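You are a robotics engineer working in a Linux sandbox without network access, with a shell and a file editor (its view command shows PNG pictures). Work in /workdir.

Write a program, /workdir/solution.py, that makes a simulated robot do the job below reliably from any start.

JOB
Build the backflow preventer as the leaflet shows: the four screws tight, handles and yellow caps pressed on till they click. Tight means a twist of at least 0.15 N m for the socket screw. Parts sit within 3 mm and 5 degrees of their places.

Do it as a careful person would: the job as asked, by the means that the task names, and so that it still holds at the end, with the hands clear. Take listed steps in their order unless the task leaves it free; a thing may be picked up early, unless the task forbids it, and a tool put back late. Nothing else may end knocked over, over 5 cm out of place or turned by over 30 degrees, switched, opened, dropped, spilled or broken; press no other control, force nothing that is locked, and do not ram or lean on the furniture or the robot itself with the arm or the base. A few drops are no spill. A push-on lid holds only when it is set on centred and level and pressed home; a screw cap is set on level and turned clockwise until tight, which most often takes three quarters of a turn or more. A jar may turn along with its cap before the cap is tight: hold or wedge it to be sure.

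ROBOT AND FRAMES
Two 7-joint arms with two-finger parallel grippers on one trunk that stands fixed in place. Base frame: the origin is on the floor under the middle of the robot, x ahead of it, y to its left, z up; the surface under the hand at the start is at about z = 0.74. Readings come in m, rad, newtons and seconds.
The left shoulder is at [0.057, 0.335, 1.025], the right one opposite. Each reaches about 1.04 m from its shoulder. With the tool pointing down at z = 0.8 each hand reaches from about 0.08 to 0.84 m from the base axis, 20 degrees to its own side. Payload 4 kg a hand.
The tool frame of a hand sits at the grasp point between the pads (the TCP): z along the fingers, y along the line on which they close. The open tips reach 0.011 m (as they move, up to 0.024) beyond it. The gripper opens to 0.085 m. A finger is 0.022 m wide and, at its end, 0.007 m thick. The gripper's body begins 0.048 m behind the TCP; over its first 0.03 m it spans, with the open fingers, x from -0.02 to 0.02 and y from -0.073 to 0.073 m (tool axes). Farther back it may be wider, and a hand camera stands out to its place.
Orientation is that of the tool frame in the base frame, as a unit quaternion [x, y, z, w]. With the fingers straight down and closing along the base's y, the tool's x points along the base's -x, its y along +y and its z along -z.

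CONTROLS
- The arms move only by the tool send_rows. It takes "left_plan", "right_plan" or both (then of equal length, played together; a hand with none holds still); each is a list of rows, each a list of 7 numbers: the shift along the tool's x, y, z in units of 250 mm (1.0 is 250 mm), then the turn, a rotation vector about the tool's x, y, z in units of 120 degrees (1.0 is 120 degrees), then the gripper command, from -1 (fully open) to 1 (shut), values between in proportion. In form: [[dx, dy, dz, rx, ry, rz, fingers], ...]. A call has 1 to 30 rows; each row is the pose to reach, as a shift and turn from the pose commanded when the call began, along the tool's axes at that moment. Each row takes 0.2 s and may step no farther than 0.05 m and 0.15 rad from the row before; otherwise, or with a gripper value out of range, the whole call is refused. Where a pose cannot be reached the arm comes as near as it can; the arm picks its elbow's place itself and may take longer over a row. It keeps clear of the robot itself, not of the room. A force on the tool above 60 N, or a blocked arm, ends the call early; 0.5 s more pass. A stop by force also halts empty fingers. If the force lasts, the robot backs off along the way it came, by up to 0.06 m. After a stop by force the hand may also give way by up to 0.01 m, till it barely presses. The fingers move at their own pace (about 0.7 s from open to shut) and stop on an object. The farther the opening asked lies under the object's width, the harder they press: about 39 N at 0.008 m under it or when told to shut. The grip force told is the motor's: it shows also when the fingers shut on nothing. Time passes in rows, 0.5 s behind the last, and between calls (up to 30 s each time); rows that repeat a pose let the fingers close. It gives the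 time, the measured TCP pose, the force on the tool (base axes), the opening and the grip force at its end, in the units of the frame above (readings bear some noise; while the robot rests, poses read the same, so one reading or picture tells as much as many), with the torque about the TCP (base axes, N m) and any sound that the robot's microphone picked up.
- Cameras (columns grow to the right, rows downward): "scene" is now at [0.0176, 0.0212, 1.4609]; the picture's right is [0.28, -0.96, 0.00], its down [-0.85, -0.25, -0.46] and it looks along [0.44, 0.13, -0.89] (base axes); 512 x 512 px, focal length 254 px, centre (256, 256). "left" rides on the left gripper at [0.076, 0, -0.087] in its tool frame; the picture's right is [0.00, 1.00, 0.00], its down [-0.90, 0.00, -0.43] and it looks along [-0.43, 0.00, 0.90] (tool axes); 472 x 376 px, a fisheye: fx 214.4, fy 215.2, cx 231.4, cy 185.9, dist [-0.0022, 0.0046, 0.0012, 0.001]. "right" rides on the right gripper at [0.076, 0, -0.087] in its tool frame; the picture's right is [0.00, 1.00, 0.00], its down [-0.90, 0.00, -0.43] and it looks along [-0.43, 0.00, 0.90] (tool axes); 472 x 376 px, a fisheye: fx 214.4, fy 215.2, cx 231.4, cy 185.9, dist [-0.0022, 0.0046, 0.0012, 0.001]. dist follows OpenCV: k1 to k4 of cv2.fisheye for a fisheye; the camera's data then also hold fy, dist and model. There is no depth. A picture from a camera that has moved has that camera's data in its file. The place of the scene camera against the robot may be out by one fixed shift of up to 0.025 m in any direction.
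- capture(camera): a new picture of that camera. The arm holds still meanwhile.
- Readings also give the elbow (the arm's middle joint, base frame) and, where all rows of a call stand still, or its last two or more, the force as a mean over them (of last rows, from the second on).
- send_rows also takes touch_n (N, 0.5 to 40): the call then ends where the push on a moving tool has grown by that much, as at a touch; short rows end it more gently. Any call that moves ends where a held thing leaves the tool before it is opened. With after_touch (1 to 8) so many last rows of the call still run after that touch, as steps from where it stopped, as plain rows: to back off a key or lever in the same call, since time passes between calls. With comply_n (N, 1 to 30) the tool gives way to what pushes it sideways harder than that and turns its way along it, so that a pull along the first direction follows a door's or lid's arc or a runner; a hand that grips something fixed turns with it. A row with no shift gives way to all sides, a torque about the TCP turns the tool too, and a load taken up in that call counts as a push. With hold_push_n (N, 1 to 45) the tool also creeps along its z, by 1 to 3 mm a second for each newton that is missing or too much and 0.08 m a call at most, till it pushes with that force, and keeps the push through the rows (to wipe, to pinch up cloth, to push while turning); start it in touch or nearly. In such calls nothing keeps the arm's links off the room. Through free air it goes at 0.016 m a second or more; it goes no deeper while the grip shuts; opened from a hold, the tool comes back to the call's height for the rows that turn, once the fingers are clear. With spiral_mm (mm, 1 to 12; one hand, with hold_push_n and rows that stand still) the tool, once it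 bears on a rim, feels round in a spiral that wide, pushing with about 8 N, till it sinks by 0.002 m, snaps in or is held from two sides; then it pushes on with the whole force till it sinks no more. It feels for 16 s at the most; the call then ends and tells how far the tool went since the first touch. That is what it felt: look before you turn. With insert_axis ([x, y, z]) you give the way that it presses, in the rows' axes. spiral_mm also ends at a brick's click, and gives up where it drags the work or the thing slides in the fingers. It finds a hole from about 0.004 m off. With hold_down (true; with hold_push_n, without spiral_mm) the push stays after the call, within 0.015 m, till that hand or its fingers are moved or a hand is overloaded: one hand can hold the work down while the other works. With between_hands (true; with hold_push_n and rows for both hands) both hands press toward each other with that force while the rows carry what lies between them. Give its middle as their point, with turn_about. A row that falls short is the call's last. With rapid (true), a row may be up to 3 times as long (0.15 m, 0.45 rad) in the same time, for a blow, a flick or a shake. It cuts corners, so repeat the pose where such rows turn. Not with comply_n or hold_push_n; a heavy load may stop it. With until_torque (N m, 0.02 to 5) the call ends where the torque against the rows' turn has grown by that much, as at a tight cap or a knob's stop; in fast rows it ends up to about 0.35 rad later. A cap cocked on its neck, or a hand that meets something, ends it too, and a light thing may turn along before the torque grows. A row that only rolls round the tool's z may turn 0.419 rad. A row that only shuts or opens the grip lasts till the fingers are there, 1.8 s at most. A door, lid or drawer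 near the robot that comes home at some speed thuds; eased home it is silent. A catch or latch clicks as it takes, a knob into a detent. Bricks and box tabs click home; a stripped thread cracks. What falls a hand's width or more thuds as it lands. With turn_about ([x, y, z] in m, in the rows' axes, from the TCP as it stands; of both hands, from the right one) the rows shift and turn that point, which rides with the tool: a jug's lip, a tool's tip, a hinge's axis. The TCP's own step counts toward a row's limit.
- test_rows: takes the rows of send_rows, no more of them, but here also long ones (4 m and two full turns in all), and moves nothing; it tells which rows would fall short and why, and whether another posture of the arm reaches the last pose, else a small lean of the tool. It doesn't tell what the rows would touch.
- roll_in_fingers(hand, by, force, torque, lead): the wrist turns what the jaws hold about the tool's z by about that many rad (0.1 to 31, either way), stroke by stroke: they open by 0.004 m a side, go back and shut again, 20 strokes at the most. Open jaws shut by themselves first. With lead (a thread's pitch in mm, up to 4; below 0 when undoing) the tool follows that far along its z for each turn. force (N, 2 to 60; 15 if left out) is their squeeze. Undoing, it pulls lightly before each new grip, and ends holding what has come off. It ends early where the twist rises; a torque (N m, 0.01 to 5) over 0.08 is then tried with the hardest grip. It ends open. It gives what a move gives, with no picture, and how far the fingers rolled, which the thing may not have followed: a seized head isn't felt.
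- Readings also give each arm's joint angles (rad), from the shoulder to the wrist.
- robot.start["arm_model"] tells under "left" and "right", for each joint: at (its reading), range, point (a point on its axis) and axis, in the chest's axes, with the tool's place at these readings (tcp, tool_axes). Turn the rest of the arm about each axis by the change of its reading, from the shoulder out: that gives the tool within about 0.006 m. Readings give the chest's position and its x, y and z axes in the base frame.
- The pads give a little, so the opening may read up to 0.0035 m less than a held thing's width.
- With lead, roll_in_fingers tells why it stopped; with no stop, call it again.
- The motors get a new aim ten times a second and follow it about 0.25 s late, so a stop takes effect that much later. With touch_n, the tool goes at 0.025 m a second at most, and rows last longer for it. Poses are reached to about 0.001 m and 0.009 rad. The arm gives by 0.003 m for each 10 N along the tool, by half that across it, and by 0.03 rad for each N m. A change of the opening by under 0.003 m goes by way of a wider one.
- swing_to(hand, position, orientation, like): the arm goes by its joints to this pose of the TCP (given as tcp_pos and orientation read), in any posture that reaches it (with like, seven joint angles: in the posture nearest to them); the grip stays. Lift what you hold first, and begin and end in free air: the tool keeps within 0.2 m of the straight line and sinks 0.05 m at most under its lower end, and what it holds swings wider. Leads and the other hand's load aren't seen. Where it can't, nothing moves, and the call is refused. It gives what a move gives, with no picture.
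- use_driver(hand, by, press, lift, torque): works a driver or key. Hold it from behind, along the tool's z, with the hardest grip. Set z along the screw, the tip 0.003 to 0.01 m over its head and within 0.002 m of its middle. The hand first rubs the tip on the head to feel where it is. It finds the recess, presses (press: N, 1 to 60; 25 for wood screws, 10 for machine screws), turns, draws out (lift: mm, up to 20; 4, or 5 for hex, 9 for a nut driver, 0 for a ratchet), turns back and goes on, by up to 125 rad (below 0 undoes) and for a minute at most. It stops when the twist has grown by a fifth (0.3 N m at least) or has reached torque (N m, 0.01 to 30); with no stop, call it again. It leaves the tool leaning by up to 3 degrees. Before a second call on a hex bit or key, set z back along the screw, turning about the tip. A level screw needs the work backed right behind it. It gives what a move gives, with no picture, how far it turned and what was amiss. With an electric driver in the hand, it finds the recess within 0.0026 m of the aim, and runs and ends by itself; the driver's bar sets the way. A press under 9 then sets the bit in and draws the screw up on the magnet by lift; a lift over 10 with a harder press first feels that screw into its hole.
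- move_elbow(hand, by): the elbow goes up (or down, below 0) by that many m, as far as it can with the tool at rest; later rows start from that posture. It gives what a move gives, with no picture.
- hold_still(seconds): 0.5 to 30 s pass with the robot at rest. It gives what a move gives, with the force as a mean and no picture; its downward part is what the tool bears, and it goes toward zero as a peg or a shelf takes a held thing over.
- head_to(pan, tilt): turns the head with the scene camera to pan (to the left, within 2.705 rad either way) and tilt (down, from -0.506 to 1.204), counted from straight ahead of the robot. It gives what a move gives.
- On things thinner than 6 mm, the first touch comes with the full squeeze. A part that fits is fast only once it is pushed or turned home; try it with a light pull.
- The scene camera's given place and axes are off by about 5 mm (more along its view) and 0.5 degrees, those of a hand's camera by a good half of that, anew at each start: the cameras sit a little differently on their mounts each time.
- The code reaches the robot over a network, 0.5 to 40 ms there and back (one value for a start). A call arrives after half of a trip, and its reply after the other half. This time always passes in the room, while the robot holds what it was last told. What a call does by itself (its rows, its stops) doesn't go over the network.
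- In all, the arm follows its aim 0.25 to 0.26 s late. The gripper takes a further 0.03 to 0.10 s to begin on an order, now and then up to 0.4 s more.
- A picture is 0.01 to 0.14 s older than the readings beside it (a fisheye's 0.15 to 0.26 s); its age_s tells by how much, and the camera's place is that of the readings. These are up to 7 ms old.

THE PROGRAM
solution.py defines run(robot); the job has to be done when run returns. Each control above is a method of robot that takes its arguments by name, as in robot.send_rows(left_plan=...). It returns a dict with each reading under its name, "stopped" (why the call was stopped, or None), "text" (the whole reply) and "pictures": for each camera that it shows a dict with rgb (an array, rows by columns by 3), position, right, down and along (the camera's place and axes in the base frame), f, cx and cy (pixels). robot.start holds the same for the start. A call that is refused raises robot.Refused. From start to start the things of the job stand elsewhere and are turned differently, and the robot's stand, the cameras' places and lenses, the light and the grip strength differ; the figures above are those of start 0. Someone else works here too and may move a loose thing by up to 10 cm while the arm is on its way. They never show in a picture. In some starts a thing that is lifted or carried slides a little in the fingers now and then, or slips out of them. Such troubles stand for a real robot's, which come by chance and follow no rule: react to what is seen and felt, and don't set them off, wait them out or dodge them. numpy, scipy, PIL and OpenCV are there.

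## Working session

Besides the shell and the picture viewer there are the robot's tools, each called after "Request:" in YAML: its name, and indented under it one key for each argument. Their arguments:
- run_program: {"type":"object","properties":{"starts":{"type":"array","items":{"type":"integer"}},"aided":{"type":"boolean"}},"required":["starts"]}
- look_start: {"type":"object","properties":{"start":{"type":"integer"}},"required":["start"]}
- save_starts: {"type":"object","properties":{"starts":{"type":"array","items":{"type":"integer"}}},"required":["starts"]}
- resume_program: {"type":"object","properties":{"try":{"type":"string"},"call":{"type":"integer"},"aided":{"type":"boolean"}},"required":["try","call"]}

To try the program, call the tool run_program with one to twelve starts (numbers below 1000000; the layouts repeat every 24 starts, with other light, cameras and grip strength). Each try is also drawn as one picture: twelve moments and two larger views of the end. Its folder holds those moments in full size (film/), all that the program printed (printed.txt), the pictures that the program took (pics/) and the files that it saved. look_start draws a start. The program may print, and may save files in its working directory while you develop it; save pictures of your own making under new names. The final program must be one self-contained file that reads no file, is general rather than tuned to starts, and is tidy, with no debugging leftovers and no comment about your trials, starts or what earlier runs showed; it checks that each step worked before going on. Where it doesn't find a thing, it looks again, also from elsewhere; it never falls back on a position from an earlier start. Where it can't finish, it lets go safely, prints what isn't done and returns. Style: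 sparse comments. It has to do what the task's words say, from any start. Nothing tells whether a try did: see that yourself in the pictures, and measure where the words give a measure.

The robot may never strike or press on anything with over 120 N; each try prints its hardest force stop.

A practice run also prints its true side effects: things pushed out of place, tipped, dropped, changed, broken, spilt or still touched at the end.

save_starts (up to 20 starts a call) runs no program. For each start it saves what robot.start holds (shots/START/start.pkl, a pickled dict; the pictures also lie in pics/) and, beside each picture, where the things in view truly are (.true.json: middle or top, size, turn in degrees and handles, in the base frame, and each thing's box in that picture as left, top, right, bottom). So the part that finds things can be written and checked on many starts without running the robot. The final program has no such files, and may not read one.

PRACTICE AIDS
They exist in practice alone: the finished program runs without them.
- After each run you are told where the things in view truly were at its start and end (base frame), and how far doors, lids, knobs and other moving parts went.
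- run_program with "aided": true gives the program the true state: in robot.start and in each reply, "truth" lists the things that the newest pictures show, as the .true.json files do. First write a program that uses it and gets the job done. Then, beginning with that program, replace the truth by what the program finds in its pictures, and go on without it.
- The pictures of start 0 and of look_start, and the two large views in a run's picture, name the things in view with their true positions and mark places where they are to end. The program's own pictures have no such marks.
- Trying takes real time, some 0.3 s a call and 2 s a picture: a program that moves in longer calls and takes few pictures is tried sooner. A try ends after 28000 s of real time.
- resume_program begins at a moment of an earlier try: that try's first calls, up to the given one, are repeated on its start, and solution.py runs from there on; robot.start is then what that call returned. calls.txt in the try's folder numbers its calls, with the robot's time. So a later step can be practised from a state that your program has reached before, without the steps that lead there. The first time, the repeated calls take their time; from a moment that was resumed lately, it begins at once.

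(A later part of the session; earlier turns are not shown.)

```bash
cd /workdir; python3 -c "
import json,pickle,numpy as np
for i in range(24):
    s=pickle.load(open(f'shots/{i}/start.pkl','rb'))
    T={}
    for c in ['scene','left','right']:
        for t in json.load(open(f'shots/{i}/pics/000_{c}.true.json'))['things']:
            if 'yaw' not in t: 
                if c=='scene': print('   ??',t)
                continue
            T[(t['name'],tuple(t['centre']))]=t
    print('---',i,s['left_tcp_pos'],s['right_tcp_pos'],s['head pan, tilt'], len(T))
    by={}
    for (n,c),t in T.items(): by.setdefault(n,[]).append(t)
    print('  ',' | '.join(n.split()[-1]+' '+' '.join('(%d,%d,%d%s)'%(t['centre'][0]*1000,t['centre'][1]*1000,t['yaw'],' T' if t['tilt'] else '') for t in by[n]) for n in sorted(by)))
" | cut -c1-700
```

```text
--- 0 [0.5311, 0.2744, 1.0126] [0.4515, -0.0863, 1.0506] [0.281, 1.094] 16
   poppet (279,-63,-110) (249,-111,81) | seat (210,-11,-173) (447,202,-72) | gasket (354,308,-86) | cover (260,381,101) | screw (413,276,174) (477,-86,16) (320,-137,-89) (302,-181,-85) | key (498,356,-2) | cap (434,127,-11) (324,179,58) (335,129,53) | handle (444,59,-75) (276,64,59)
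--- 1 [0.4486, 0.3075, 1.1049] [0.4542, -0.0697, 1.0557] [0.215, 0.998] 16
   poppet (428,126,15) (341,207,-20) | seat (407,187,128) (303,-75,-61) | gasket (432,298,-103) | cover (307,333,-58) | block (430,-95,-90) | screw (380,-102,-109) (312,36,-33) (380,134,35) | key (539,314,4) | cap (304,135,57) (362,-30,-84) (496,134,-154) | handle (314,-150,-9) (409,22,21)
   ?? {'name': 'yellow drip tube', 'centre': [0.563, -0.334, 0.744], 'corners': [[0.499, -0.317, 0.743], [0.499, -0.351, 0.743], [0.641, -0.358, 0.747], [0.641, -0.31, 0.747]], 'top_z': 0.747, 'box': [319, 240, 337, 268]}
   ?? {'name': 'red drip tube', 'centre': [0.563, -0.426, 0.744], 'corners': [[0.499, -0.409, 0.743], [0.499, -0.443, 0.743], [0.641, -0.45, 0.747], [0.641, -0.402, 0.747]], 'top_z': 0.747, 'box': [339, 240, 358, 268]}
--- 2 [0.4435, 0.121, 1.062] [0.445, -0.3122, 1.0442] [-0.012, 0.955] 14
   poppet (647,94,-47) (682,-58,82) | seat (544,-141,0) (700,-245,-115) | gasket (630,224,-101) | cover (513,191,-106) | block (630,-195,-90) | screw (709,116,-25) (558,-56,-142) | cap (499,-285,-8) (498,-201,-79) (706,12,85) | handle (576,13,4) (570,-239,-133)
--- 3 [0.4581, 0.3568, 1.0627] [0.5369, -0.0827, 1.0075] [0.119, 1.007] 16
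   poppet (339,-148,-7) (460,183,125) | seat (390,177,179) (458,13,-120) | gasket (475,292,-89) | cover (366,298,122) | block (480,-95,-90) | screw (354,108,29) (403,-20,-110) (400,33,-69) (422,-175,-83) | cap (516,72,-93) (538,-114,-131) (336,13,-13) | handle (646,145,91) (455,86,70)
--- 4 [0.5127, 0.1803, 1.0394] [0.4279, -0.1677, 1.1101] [0.339, 1.136] 16
   poppet (508,199,39) (447,117,11) | seat (342,-29,-24) (600,126,166) | gasket (450,315,-123) | cover (327,296,-78) | screw (325,109,121) (352,50,137) (492,147,-120) (290,-120,20) | key (598,360,-5) | cap (399,-193,173) (488,-19,-92) (329,157,87) | handle (282,33,115) (388,108,40)
--- 5 [0.5325, 0.1085, 1.0073] [0.4454, -0.3114, 1.0435] [0.016, 0.981] 16
   poppet (378,-202,-107) (535,-262,81) | seat (557,19,-122) (411,-273,1) | gasket (470,140,-90) | cover (348,163,-58) | block (563,165,8) | screw (470,-78,100) (363,-256,-44) (608,-274,48) (434,-41,52) | key (563,165,8) | cap (502,8,32) (316,-238,-15) | handle (414,-98,-1) (539,-96,-152)
--- 6 [0.4494, 0.0979, 1.0496] [0.4114, -0.2057, 1.0885] [0.07, 1.094] 16
   leaflet (649,44,-92) | poppet (252,-25,-99) (263,-79,126) | seat (433,282,-66) (240,68,149) | gasket (360,295,-89) | cover (277,281,-85) | screw (328,-235,2) (427,65,-142) (318,72,98) (317,-148,-126) | cap (470,-188,160) (374,31,-122) (298,19,-176) | handle (403,136,-174) (437,0,90)
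--- 7 [0.4223, 0.1818, 1.0774] [0.5098, -0.188, 1.0061] [0.283, 1.094] 16
   poppet (392,64,-88) (323,6,-64) | seat (392,1,-31) (490,81,-53) | gasket (458,268,-90) | cover (362,344,-74) | screw (527,186,68) (495,161,83) (549,77,-45) (615,-98,-129) | cap (324,-70,-58) (535,262,69) (330,-199,-88) | handle (322,73,-76) (422,-80,101) | plug (511,-208,-90 T)
--- 8 [0.4269, 0.1707, 1.0848] [0.5132, -0.179, 1.0116] [0.017, 1.121] 16
   poppet (311,-101,120) (491,-44,-147) | seat (406,21,-15) (313,-24,-109) | gasket (411,241,-86) | cover (308,207,-108) | block (430,-145,-90) | screw (497,128,108) (413,139,45) (360,67,56) (484,-98,132) | cap (460,45,80) (341,-185,31) (500,18,-58) | handle (478,184,-98) (537,-228,112)
--- 9 [0.5104, 0.1862, 1.042] [0.4116, -0.2054, 1.0921] [-0.056, 0.998] 16
   poppet (427,-74,167) (643,-15,46) | seat (562,32,158) (363,-195,-128) | gasket (471,141,-91) | cover (375,156,-100) | screw (481,-60,149) (404,4,151) (486,44,-95) (438,45,-75) | key (589,174,-17) | cap (374,-50,-159) (559,-75,64) (460,2,-64) | handle (354,-292,-178) (425,-285,84)
--- 10 [0.4521, 0.084, 1.0839] [0.447, -0.3092, 1.0689] [-0.021, 0.915] 16
   poppet (400,-1,-160) (281,-151,146) | seat (509,-180,-149) (312,-39,-72) | gasket (365,172,-84) | cover (255,242,-90) | screw (249,6,-56) (266,-36,32) (315,-108,-60) (560,-231,177) | key (484,261,20) | cap (327,14,-119) (234,112,-94) (271,61,-112) | handle (465,128,-73) (452,-58,176)
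   ?? {'name': 'yellow drip tube', 'centre': [0.512, -0.184, 0.744], 'corners': [[0.449, -0.167, 0.743], [0.449, -0.201, 0.743], [0.591, -0.208, 0.747], [0.591, -0.16, 0.747]], 'top_z': 0.747, 'box': [305, 276, 322, 309]}
--- 11 [0.4468, 0.3091, 1.1026] [0.4321, -0.1574, 1.0754] [0.049, 0.836] 15
   poppet (650,245,-117) (606,65,36) | seat (447,153,171) (446,-60,-87) | gasket (575,369,-93) | cover (467,335,-107) | screw (643,197,-17) (556,65,95) (627,-33,-163) (686,-120,109) | cap (453,33,-136) (453,100,64) (519,73,169) | handle (523,145,-95) (504,-183,173)
--- 12 [0.4656, 0.2804, 1.0849] [0.439, -0.1365, 1.0447] [0.276, 1.047] 16
   poppet (529,211,-100) (563,33,71) | seat (697,148,-41) (412,-180,176) | gasket (547,336,-94) | cover (425,290,-90) | block (530,-95,-90) | screw (388,66,-152) (439,-3,-146) (382,-74,-43) (385,-4,-11) | cap (465,-44,0) (484,227,88) (606,-23,136) | handle (464,108,-115) (541,145,-123)
--- 13 [0.4225, 0.1814, 1.0992] [0.5115, -0.1835, 1.033] [0.105, 1.0] 16
   poppet (417,44,163) (364,78,-90) | seat (392,-124,-107) (491,33,77) | gasket (511,278,-91) | cover (376,271,-95) | block (480,-145,-90) | screw (458,176,156) (512,143,19) (500,95,132) (467,-24,23) | cap (347,-55,162) (403,-31,-159) (434,-205,-143) | handle (563,-186,15) (415,125,-90)
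--- 14 [0.441, 0.1297, 1.0871] [0.4162, -0.1955, 1.1103] [0.0, 0.965] 16
   poppet (634,-95,-23) (352,-92,69) | seat (330,-230,-175) (552,-48,42) | gasket (434,142,-125) | cover (412,20,-5) | screw (354,-180,108) (425,-43,-53) (526,-160,-113) (542,50,107) | key (601,223,9) | cap (313,138,-123) (397,-251,149) (502,-61,-64) | handle (548,93,154) (548,-261,-4)
--- 15 [0.4918, 0.231, 1.0652] [0.4856, -0.2444, 1.0579] [-0.031, 1.03] 16
   poppet (281,-170,14) (376,113,174) | seat (347,-128,134) (327,-67,94) | gasket (421,225,-120) | cover (293,152,-92) | screw (259,-93,-50) (397,46,-141) (449,84,58) (454,12,-83) | key (581,200,-5) | cap (410,-38,178) (348,-187,-53) (292,29,45) | handle (291,-232,84) (378,-265,79)
--- 16 [0.4661, 0.2798, 1.0383] [0.3728, -0.0495, 1.0295] [0.272, 0.967] 16
   poppet (543,108,13) | seat (374,133,52) (404,-125,-179) | gasket (504,346,-79) | cover (404,322,-86) | rest (504,346,-79) | block (530,-45,-90) | screw (590,-125,-17) (526,196,-167) (542,66,-80) (390,74,27) | cap (592,222,-180) (577,56,125) (455,121,-144) | handle (447,44,36) (457,189,-71)
--- 17 [0.48, 0.2552, 1.0139] [0.4942, -0.2262, 1.0658] [0.195, 1.084] 16
   poppet (306,-73,73) (488,-76,178) | seat (489,301,66) (366,-105,67) | gasket (417,235,-92) | cover (297,297,134) | screw (302,42,114) (406,133,49) (365,-162,75) (306,-283,-178) | key (578,350,11) | cap (416,70,-143) (553,-180,-66) (342,188,132) | handle (387,30,3) (483,87,-30)
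--- 18 [0.4754, 0.2638, 1.0495] [0.4528, -0.0799, 1.0908] [0.232, 0.955] 16
   poppet (644,179,149) (539,-15,-64) | seat (383,33,-178) (390,-49,-48) | gasket (503,309,-81) | cover (376,283,-102) | screw (419,81,57) (334,-81,39) (659,107,-53) (456,164,92) | key (613,313,-11) | cap (528,103,-44) (576,-149,-2) (406,-147,-41) | handle (534,46,-135) (350,153,86)
--- 19 [0.4447, 0.1175, 1.0604] [0.4504, -0.304, 1.0829] [-0.077, 1.129] 16
   poppet (543,161,6) (476,-14,75) | seat (336,-201,83) (389,-132,145) | gasket (472,253,-91) | cover (373,250,109) | screw (334,-93,137) (371,-62,-21) (472,49,76) (538,-160,-150) | cap (347,110,-77) (492,107,-136) (568,-24,91) | handle (381,52,-109) (396,-200,141) | plug (512,-308,-90 T)
   ?? {'name': 'yellow drip tube', 'centre': [0.462, -0.234, 0.744], 'corners': [[0.399, -0.217, 0.743], [0.399, -0.251, 0.743], [0.541, -0.258, 0.747], [0.541, -0.21, 0.747]], 'top_z': 0.747, 'box': [334, 261, 350, 297]}
--- 20 [0.4373, 0.1421, 1.0472] [0.4069, -0.214, 1.0987] [0.209, 0.967] 15
   poppet (568,159,100) (444,-94,-95) | seat (386,-63,75) (346,251,-2) | gasket (526,293,-89) | cover (439,312,-98) | rest (526,293,-89) | screw (596,30,107) (551,102,-81) (624,-181,-28) (668,-115,163) | key (642,308,8) | cap (643,-147,175) | handle (460,73,63) (375,68,69)
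--- 21 [0.4311, 0.16, 1.0621] [0.4042, -0.2196, 1.0889] [0.038, 1.119] 16
   poppet (356,30,68) (385,-22,157) | seat (321,111,175) (454,86,-167) | gasket (441,274,-100) | cover (271,225,70) | screw (311,-32,-165) (401,76,21) (420,129,-174) (280,-181,-99) | key (577,249,-22) | cap (237,20,-76) (465,151,152) (271,-91,-70) | handle (256,82,-140) (550,-65,-57)
--- 22 [0.4555, 0.2962, 1.0994] [0.4995, -0.2149, 1.0259] [0.056, 1.1] 16
   poppet (792,104,-175) (699,53,-40) | seat (529,137,146) (601,85,-9) | gasket (439,216,-41) | cover (392,133,-46) | screw (543,64,-124) (594,147,154) (693,-123,-109) (710,-181,178) | key (534,403,44) | cap (389,49,-123) (682,-207,172) (596,-1,53) | handle (611,-70,17) (484,-10,125)
--- 23 [0.4118, 0.2045, 1.0919] [0.4081, -0.212, 1.1106] [0.204, 1.051] 16
   poppet (629,27,150) (650,102,-91) | seat (628,-135,92) (527,175,57) | gasket (420,219,-52) | cover (364,146,-44) | rest (420,219,-52) | block (491,361,53) | screw (699,-94,-158) (534,74,-38) (591,-87,-29) | key (491,361,53) | cap (452,32,65) (533,24,-115) | handle (874,-10,32) (663,-57,-48)
```

Request:
look_start:
  start: 5

```text
time: 0.0
left_tcp_pos: [0.5325, 0.1085, 1.0073]
left_orientation: [0.0, 1.0, 0.0, 0.0]
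left_ft_force: [0.8, 0.0, 0.2]
left_ft_torque: [-0.02, 0.0, 0.01]
left_finger_gap: 0.0851
left_grip_force: 0.1
left_joint angles: [0.129, 0.602, -0.567, 1.241, 0.314, 1.384, 2.468]
left_elbow: [0.2927, 0.3052, 1.3736]
right_tcp_pos: [0.4454, -0.3114, 1.0435]
right_orientation: [0.0, 1.0, 0.0, 0.0]
right_ft_force: [0.5, 0.4, -1.0]
right_ft_torque: [0.01, 0.03, 0.01]
right_finger_gap: 0.0854
right_grip_force: 0.0
right_joint angles: [-0.853, 0.663, -1.571, 1.616, 0.663, 1.534, 2.396]
right_elbow: [0.2193, -0.5285, 1.3606]
chest position: [0.0001, 0.0, 1.0247]
chest axes: [[1.0, 0.0004, 0.0], [-0.0004, 1.0, 0.0], [0.0, 0.0, 1.0]]
head pan, tilt: [0.016, 0.981]
pictures: runs/003_start5/pics/000_scene.png, runs/003_start5/pics/000_right.png, runs/003_start5/pics/000_left.png
```

```bash
cd /workdir; python3 -c "
from PIL import Image
W=Image.new('RGB',(512*4,512*3))
for i in range(12):
    W.paste(Image.open(f'shots/{i+12}/pics/000_scene.png'),(i%4*512,i//4*512))
W.save('v/d.png')
import json
S={}
for i in range(24):
    for c in ['scene','left','right']:
        for t in json.load(open(f'shots/{i}/pics/000_{c}.true.json'))['things']:
            if t['name'] not in S: S[t['name']]=t; print(i,t)
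"
```

```text
0 {'name': 'check seat', 'centre': [0.21, -0.011, 0.75], 'size': [0.031, 0.031, 0.02], 'yaw': -173.0, 'tilt': 0, 'foot_top_z': [0.74, 0.76], 'box': [277, 319, 289, 332]}
0 {'name': 'check poppet', 'centre': [0.279, -0.063, 0.756], 'size': [0.026, 0.026, 0.032], 'yaw': -110.0, 'tilt': 0, 'foot_top_z': [0.74, 0.772], 'box': [302, 302, 311, 312]}
0 {'name': 'cover gasket', 'centre': [0.354, 0.308, 0.759], 'size': [0.138, 0.056, 0.003], 'yaw': -86.0, 'tilt': 0, 'foot_top_z': [0.758, 0.761], 'box': [172, 241, 218, 264]}
0 {'name': 'domed cover', 'centre': [0.26, 0.381, 0.756], 'size': [0.138, 0.056, 0.032], 'yaw': 101.0, 'tilt': 0, 'foot_top_z': [0.74, 0.772], 'box': [137, 263, 186, 285]}
0 {'name': 'socket screw', 'centre': [0.413, 0.276, 0.756], 'size': [0.013, 0.013, 0.033], 'yaw': 174.0, 'tilt': 0, 'foot_top_z': [0.74, 0.773]}
0 {'name': 'wing handle', 'centre': [0.444, 0.059, 0.749], 'size': [0.054, 0.018, 0.019], 'yaw': -75.0, 'tilt': 0, 'foot_top_z': [0.74, 0.759], 'box': [270, 246, 287, 253]}
0 {'name': 'test cap', 'centre': [0.434, 0.127, 0.748], 'size': [0.016, 0.016, 0.016], 'yaw': -11.0, 'tilt': 0, 'foot_top_z': [0.74, 0.756]}
0 {'name': 'tee hex key', 'centre': [0.498, 0.356, 0.808], 'size': [0.096, 0.016, 0.116], 'yaw': -2.0, 'tilt': 0, 'foot_top_z': [0.75, 0.866], 'box': [183, 181, 200, 210]}
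1 {'name': 'screw block', 'centre': [0.43, -0.095, 0.753], 'size': [0.144, 0.04, 0.026], 'yaw': -90.0, 'tilt': 0, 'foot_top_z': [0.74, 0.766], 'box': [290, 262, 331, 282]}
2 {'name': 'yellow drip tube', 'centre': [0.563, -0.334, 0.744], 'corners': [[0.499, -0.317, 0.743], [0.499, -0.351, 0.743], [0.641, -0.358, 0.747], [0.641, -0.31, 0.747]], 'top_z': 0.747, 'box': [319, 240, 337, 268]}
2 {'name': 'red drip tube', 'centre': [0.563, -0.426, 0.744], 'corners': [[0.499, -0.409, 0.743], [0.499, -0.443, 0.743], [0.641, -0.45, 0.747], [0.641, -0.402, 0.747]], 'top_z': 0.747, 'box': [339, 240, 358, 268]}
5 {'name': 'key block', 'centre': [0.563, 0.165, 0.761], 'size': [0.09, 0.054, 0.042], 'yaw': 8.0, 'tilt': 0, 'foot_top_z': [0.74, 0.782], 'box': [205, 228, 223, 258]}
6 {'name': 'backflow leaflet', 'centre': [0.649, 0.044, 0.873], 'size': [0.42, 0.193, 0.265], 'yaw': -92.0, 'tilt': 0, 'foot_top_z': [0.74, 1.005], 'box': [184, 113, 335, 225]}
7 {'name': 'yellow plug', 'centre': [0.511, -0.208, 0.747], 'size': [0.014, 0.014, 0.041], 'yaw': -90.0, 'tilt': 90, 'foot_top_z': [0.74, 0.754]}
16 {'name': 'gasket rest', 'centre': [0.504, 0.346, 0.749], 'size': [0.11, 0.04, 0.018], 'yaw': -79.0, 'tilt': 0, 'foot_top_z': [0.74, 0.758], 'box': [195, 241, 221, 250]}
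```

View /workdir/v/d.png

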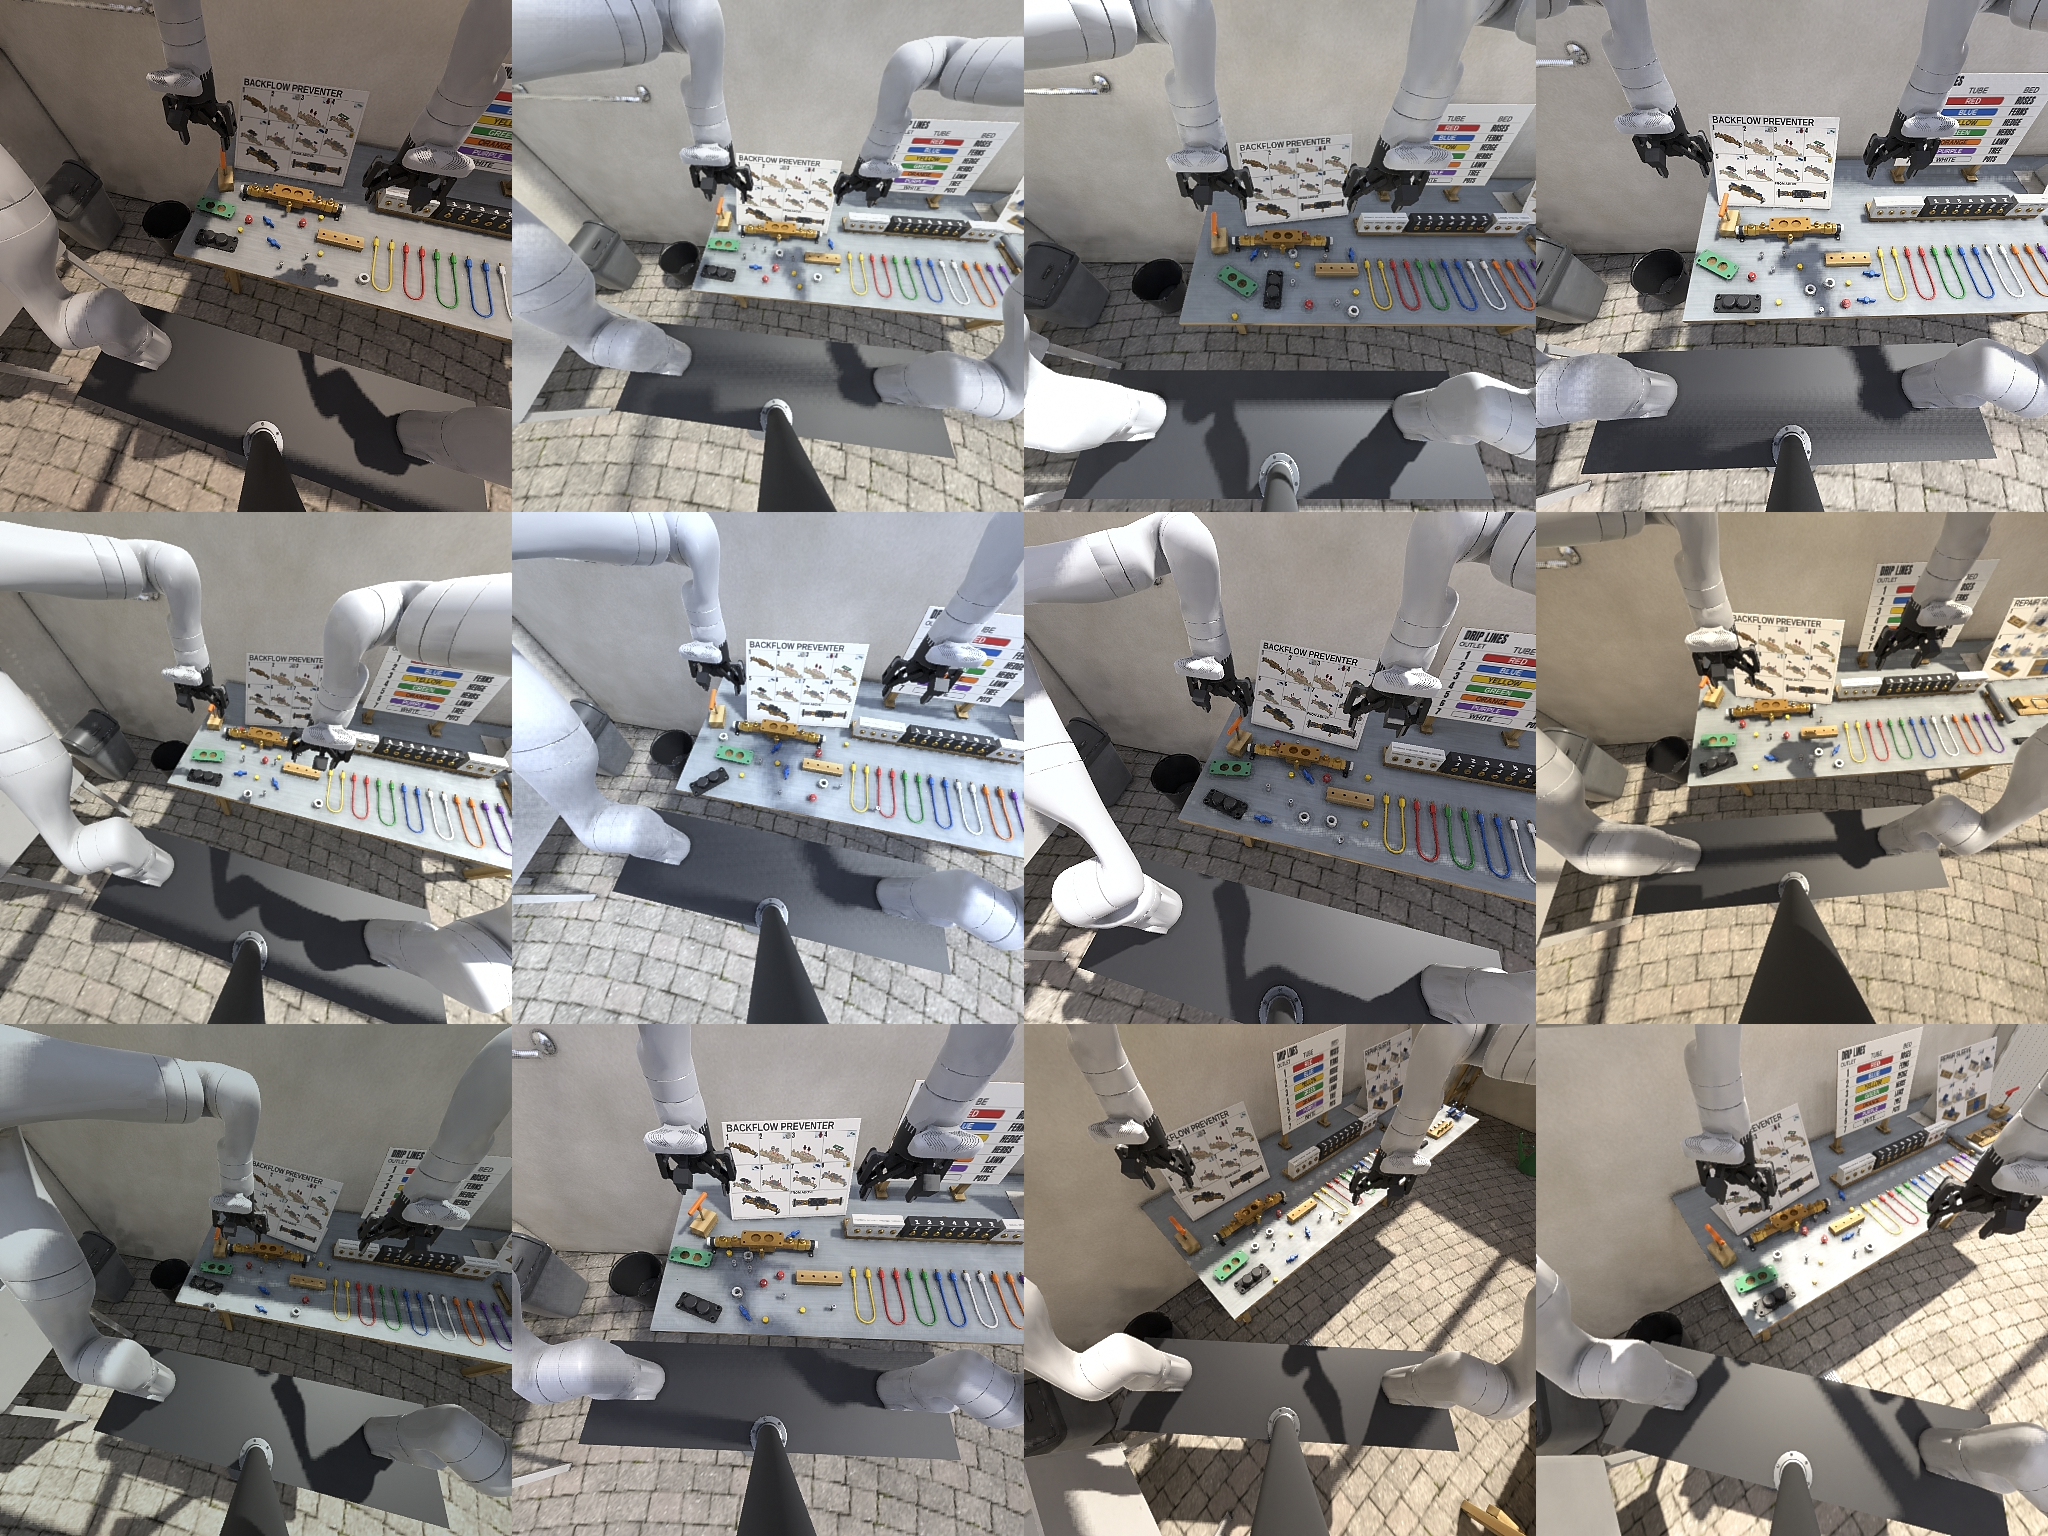

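View /workdir/runs/003_start5/pics/000_scene.png

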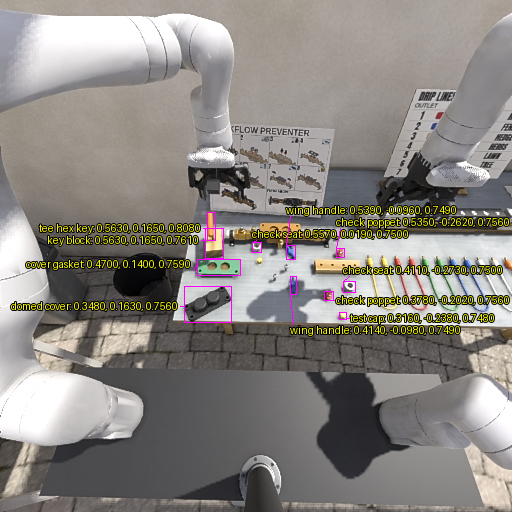

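```bash
cd /workdir; mkdir -p dev; cat > dev/lib0.py <<'EOF'
import math, time, pickle
import numpy as np
import cv2
from scipy.spatial.transform import Rotation as Rot

def down(yaw, tilt=0.0):
    """Tool pointing down; yaw 0: camera on the robot's side. tilt>0 leans the fingers away from the camera side."""
    R0 = np.diag([-1.0, 1.0, -1.0])
    return Rot.from_euler('z', yaw).as_matrix() @ Rot.from_euler('y', -tilt).as_matrix() @ R0

class Arm:
    def __init__(s, robot, side):
        s.r, s.side = robot, side
        s.read(robot.start)
        s.grip = -1.0 if s.gap > 0.08 else 1.0
    def read(s, rep):
        s.rep = rep
        s.p = np.array(rep[s.side + '_tcp_pos'])
        s.R = Rot.from_quat(rep[s.side + '_orientation']).as_matrix()
        s.gap = rep[s.side + '_finger_gap']
        s.F = np.array(rep[s.side + '_ft_force'])
        s.T = np.array(rep[s.side + '_ft_torque'])
        s.q = np.array(rep[s.side + '_joint angles'])
        return rep
    def send(s, rows, **kw):
        return s.read(s.r.send_rows(**{s.side + '_plan': [list(map(float, r)) for r in rows]}, **kw))
    def rows(s, p, R, step=0.04, turn=0.14, grip=None):
        d = s.R.T @ (np.asarray(p) - s.p)
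        w = Rot.from_matrix(s.R.T @ R).as_rotvec()
        n = max(1, math.ceil(np.linalg.norm(d) / step), math.ceil(np.linalg.norm(w) / turn))
        g = s.grip if grip is None else grip
        return [list(d * k / n / 0.25) + list(w * k / n / math.radians(120)) + [g] for k in range(1, n + 1)]
    def go(s, p, R=None, step=0.04, grip=None, **kw):
        R = s.R if R is None else R
        if grip is not None: s.grip = grip
        while True:
            rows = s.rows(p, R, step)
            rep = s.send(rows[:30], **kw)
            if len(rows) <= 30 or rep['stopped']: return rep
    def fingers(s, gap):
        s.grip = float(np.clip(1 - 2 * gap / 0.085, -1, 1))
        return s.send([[0] * 6 + [s.grip]])
    def look(s):
        rep = s.r.capture(camera=s.side)
        return rep
EOF
cat > dev/e1.py <<'EOF'
def run(robot):
    L, Rr = Arm(robot, 'left'), Arm(robot, 'right')
    log = []
    def shot(a, name):
        rep = a.look()
        log.append((name, a.side, a.p.copy(), a.R.copy(), rep['pictures'][a.side], rep.get('truth')))
        return rep
    rep = Rr.go([0.35, -0.4, 1.05]); print(rep['text'], list(rep.keys()), list(rep['pictures']))
    # leaflet
    for y in (0.25, 0.15, 0.05):
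        for z in (1.0, 0.92):
            rep = L.go([0.54, y, z], down(0, 0.6)); print(rep['stopped'], L.p)
            rep = shot(L, 'leaf')
    print(rep['text'], list(rep.keys()))
    L.go([0.45, 0.15, 0.95], down(0))
    for y in (0.28, 0.21, 0.135, 0.06, -0.01):
        for x, z in ((0.5, 0.88), (0.55, 0.9)):
            rep = L.go([x, y, z], down(0)); print(rep['stopped'], L.p)
            shot(L, 'body')
    for y in (0.0, 0.135, 0.25):
        rep = L.go([0.45, y, 0.85], down(0, 0.6)); print(rep['stopped'], L.p)
        shot(L, 'bodyside')
    pickle.dump(log, open('e1.pkl', 'wb'))
EOF
cat dev/lib0.py dev/e1.py > solution.py
```

```text
(no output)
```

Request:
run_program:
  starts: [0]
  aided: true

```text
start 0: the program ran to its end; ended at 28 s after 40 calls; force stops 0; side effects: none; picture: runs/004_start0/film.png
truly, at the start (base frame, m): check seat middle [0.21, -0.011, 0.75], turned -173.0 degrees; check poppet middle [0.279, -0.063, 0.756], turned -110.0 degrees; check seat middle [0.447, 0.202, 0.75], turned -72.0 degrees; check poppet middle [0.249, -0.111, 0.756], turned 81.0 degrees; cover gasket middle [0.354, 0.308, 0.759], turned -86.0 degrees; domed cover middle [0.26, 0.381, 0.756], turned 101.0 degrees; socket screw middle [0.413, 0.276, 0.756], turned 174.0 degrees; socket screw middle [0.477, -0.086, 0.756], turned 16.0 degrees; socket screw middle [0.32, -0.137, 0.756], turned -89.0 degrees; socket screw middle [0.302, -0.181, 0.756], turned -85.0 degrees; wing handle middle [0.444, 0.059, 0.749], turned -75.0 degrees; wing handle middle [0.276, 0.064, 0.749], turned 59.0 degrees; test cap middle [0.434, 0.127, 0.748], turned -11.0 degrees; test cap middle [0.324, 0.179, 0.748], turned 58.0 degrees; test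 cap middle [0.335, 0.129, 0.748], turned 53.0 degrees; tee hex key middle [0.498, 0.356, 0.808], turned -2.0 degrees
truly, at the end (base frame, m): check seat middle [0.21, -0.011, 0.75], turned -173.0 degrees; check poppet middle [0.279, -0.063, 0.756], turned -110.0 degrees; check seat middle [0.447, 0.202, 0.75], turned -72.0 degrees; check poppet middle [0.249, -0.111, 0.756], turned 81.0 degrees; cover gasket middle [0.354, 0.308, 0.759], turned -86.0 degrees; domed cover middle [0.26, 0.381, 0.756], turned 101.0 degrees; socket screw middle [0.413, 0.276, 0.756], turned 174.0 degrees; socket screw middle [0.477, -0.086, 0.756], turned 16.0 degrees; socket screw middle [0.32, -0.137, 0.756], turned -89.0 degrees; socket screw middle [0.302, -0.181, 0.756], turned -85.0 degrees; wing handle middle [0.444, 0.059, 0.749], turned -75.0 degrees; wing handle middle [0.276, 0.064, 0.749], turned 59.0 degrees; test cap middle [0.434, 0.127, 0.748], turned -11.0 degrees; test cap middle [0.324, 0.179, 0.748], turned 58.0 degrees; test cap middle [0.335, 0.129, 0.748], turned 53.0 degrees; tee hex key middle [0.498, 0.356, 0.808], turned -2.0 degrees
time: 3.8
left_tcp_pos: [0.5311, 0.2745, 1.0125]
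left_orientation: [-0.001, 1.0, 0.0, 0.0]
left_ft_force: [1.1, -0.2, -0.2]
left_ft_torque: [0.02, 0.01, -0.01]
left_finger_gap: 0.0853
left_grip_force: 0.1
left_joint angles: [-0.543, 0.754, -1.302, 1.401, 0.721, 1.513, 2.423]
left_elbow: [0.2983, 0.4878, 1.3344]
right_tcp_pos: [0.3498, -0.4012, 1.0485]
right_orientation: [-0.001, 1.0, 0.002, 0.002]
right_ft_force: [-1.0, -0.3, -0.1]
right_ft_torque: [-0.02, 0.01, -0.01]
right_finger_gap: 0.0855
right_grip_force: 0.2
right_joint angles: [-1.602, 0.265, -1.613, 1.836, 0.269, 1.323, 3.065]
right_elbow: [0.0445, -0.4354, 1.4332]
right joints allow a turn about the tool's z of: [6.283, -1.047]
chest position: [-0.0002, 0.0002, 1.0246]
chest axes: [[1.0, 0.0, 0.0], [0.0, 1.0, 0.0], [0.0, 0.0, 1.0]]
head pan, tilt: [0.281, 1.094] ['stopped', 'text', 'time', 'left_tcp_pos', 'left_orientation', 'left_ft_force', 'left_ft_torque', 'left_finger_gap', 'left_grip_force', 'left_joint angles', 'left_elbow', 'right_tcp_pos', 'right_orientation', 'right_ft_force', 'right_ft_torque', 'right_finger_gap', 'right_grip_force', 'right_joint angles', 'right_elbow', "right joints allow a turn about the tool's z of", 'chest position', 'chest axes', 'head pan, tilt', 'truth', 'pictures'] []
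None [0.5391 0.2494 0.9998]
None [0.5401 0.2495 0.9204]
None [0.5402 0.1509 0.9992]
None [0.5398 0.1506 0.921 ]
None [0.5404 0.0495 0.9982]
None [0.5401 0.0485 0.9198]
taken ['stopped', 'text', 'taken', 'truth', 'pictures']
None [0.4985 0.2814 0.8803]
None [0.5491 0.2796 0.8995]
None [0.5014 0.2087 0.8809]
None [0.5496 0.2104 0.9004]
None [0.5004 0.1344 0.8806]
None [0.5512 0.1361 0.899 ]
None [0.499  0.0589 0.8808]
None [0.5498 0.0602 0.8994]
None [ 0.4988 -0.0091  0.8811]
None [ 0.5498 -0.0085  0.8995]
None [ 0.4512 -0.0017  0.8505]
None [0.4507 0.1354 0.8498]
None [0.4514 0.2479 0.8495]
```

```bash
cd /workdir; ls runs/004_start0 runs/004_start0/pics; cat runs/004_start0/calls.txt | head -8; cat > dev/mont.py <<'EOF'
import sys,glob
from PIL import Image, ImageDraw
def mont(files,out,cols=3,scale=1.0,rot=True,crop=None):
    ims=[]
    for f in files:
        im=Image.open(f).convert('RGB')
        if crop: im=im.crop(crop)
        if rot and 'scene' not in f: im=im.rotate(180)
        im=im.resize((int(im.width*scale),int(im.height*scale)),Image.LANCZOS)
        ImageDraw.Draw(im).text((3,3),f.split('/')[-1],fill=(255,255,0))
        ims.append(im)
    w=max(i.width for i in ims);h=max(i.height for i in ims)
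    W=Image.new('RGB',(w*cols,h*((len(ims)+cols-1)//cols)))
    for i,im in enumerate(ims): W.paste(im,(i%cols*w,i//cols*h))
    W.save(out)
if __name__=='__main__':
    mont(sys.argv[4:],sys.argv[1],int(sys.argv[2]),float(sys.argv[3]))
EOF
F=($(ls runs/004_start0/pics/*left.png)); python3 dev/mont.py v/a.png 2 2 ${F[@]:1:6}; python3 dev/mont.py v/b.png 2 2 ${F[@]:7:6};  python3 dev/mont.py v/c.png 2 2 ${F[@]:14:6}
```

```text
runs/004_start0:
calls.txt
e1.pkl
film
film.png
pics
printed.txt
solution.py

runs/004_start0/pics:
000_left.json
000_left.png
000_right.json
000_right.png
000_scene.json
000_scene.png
004_left.json
004_left.png
006_left.json
006_left.png
008_left.json
008_left.png
010_left.json
010_left.png
012_left.json
012_left.png
015_left.json
015_left.png
018_left.json
018_left.png
020_left.json
020_left.png
022_left.json
022_left.png
025_left.json
025_left.png
027_left.json
027_left.png
029_left.json
029_left.png
031_left.json
031_left.png
033_left.json
033_left.png
036_left.json
036_left.png
038_left.json
038_left.png
040_left.json
040_left.png
042_left.json
042_left.png
045_left.json
045_left.png
1 3.8 s send_rows
2 5.3 s send_rows
3 5.3 s capture
4 6.4 s send_rows
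5 6.4 s capture
6 7.7 s send_rows
7 7.8 s capture
8 8.7 s send_rows
```

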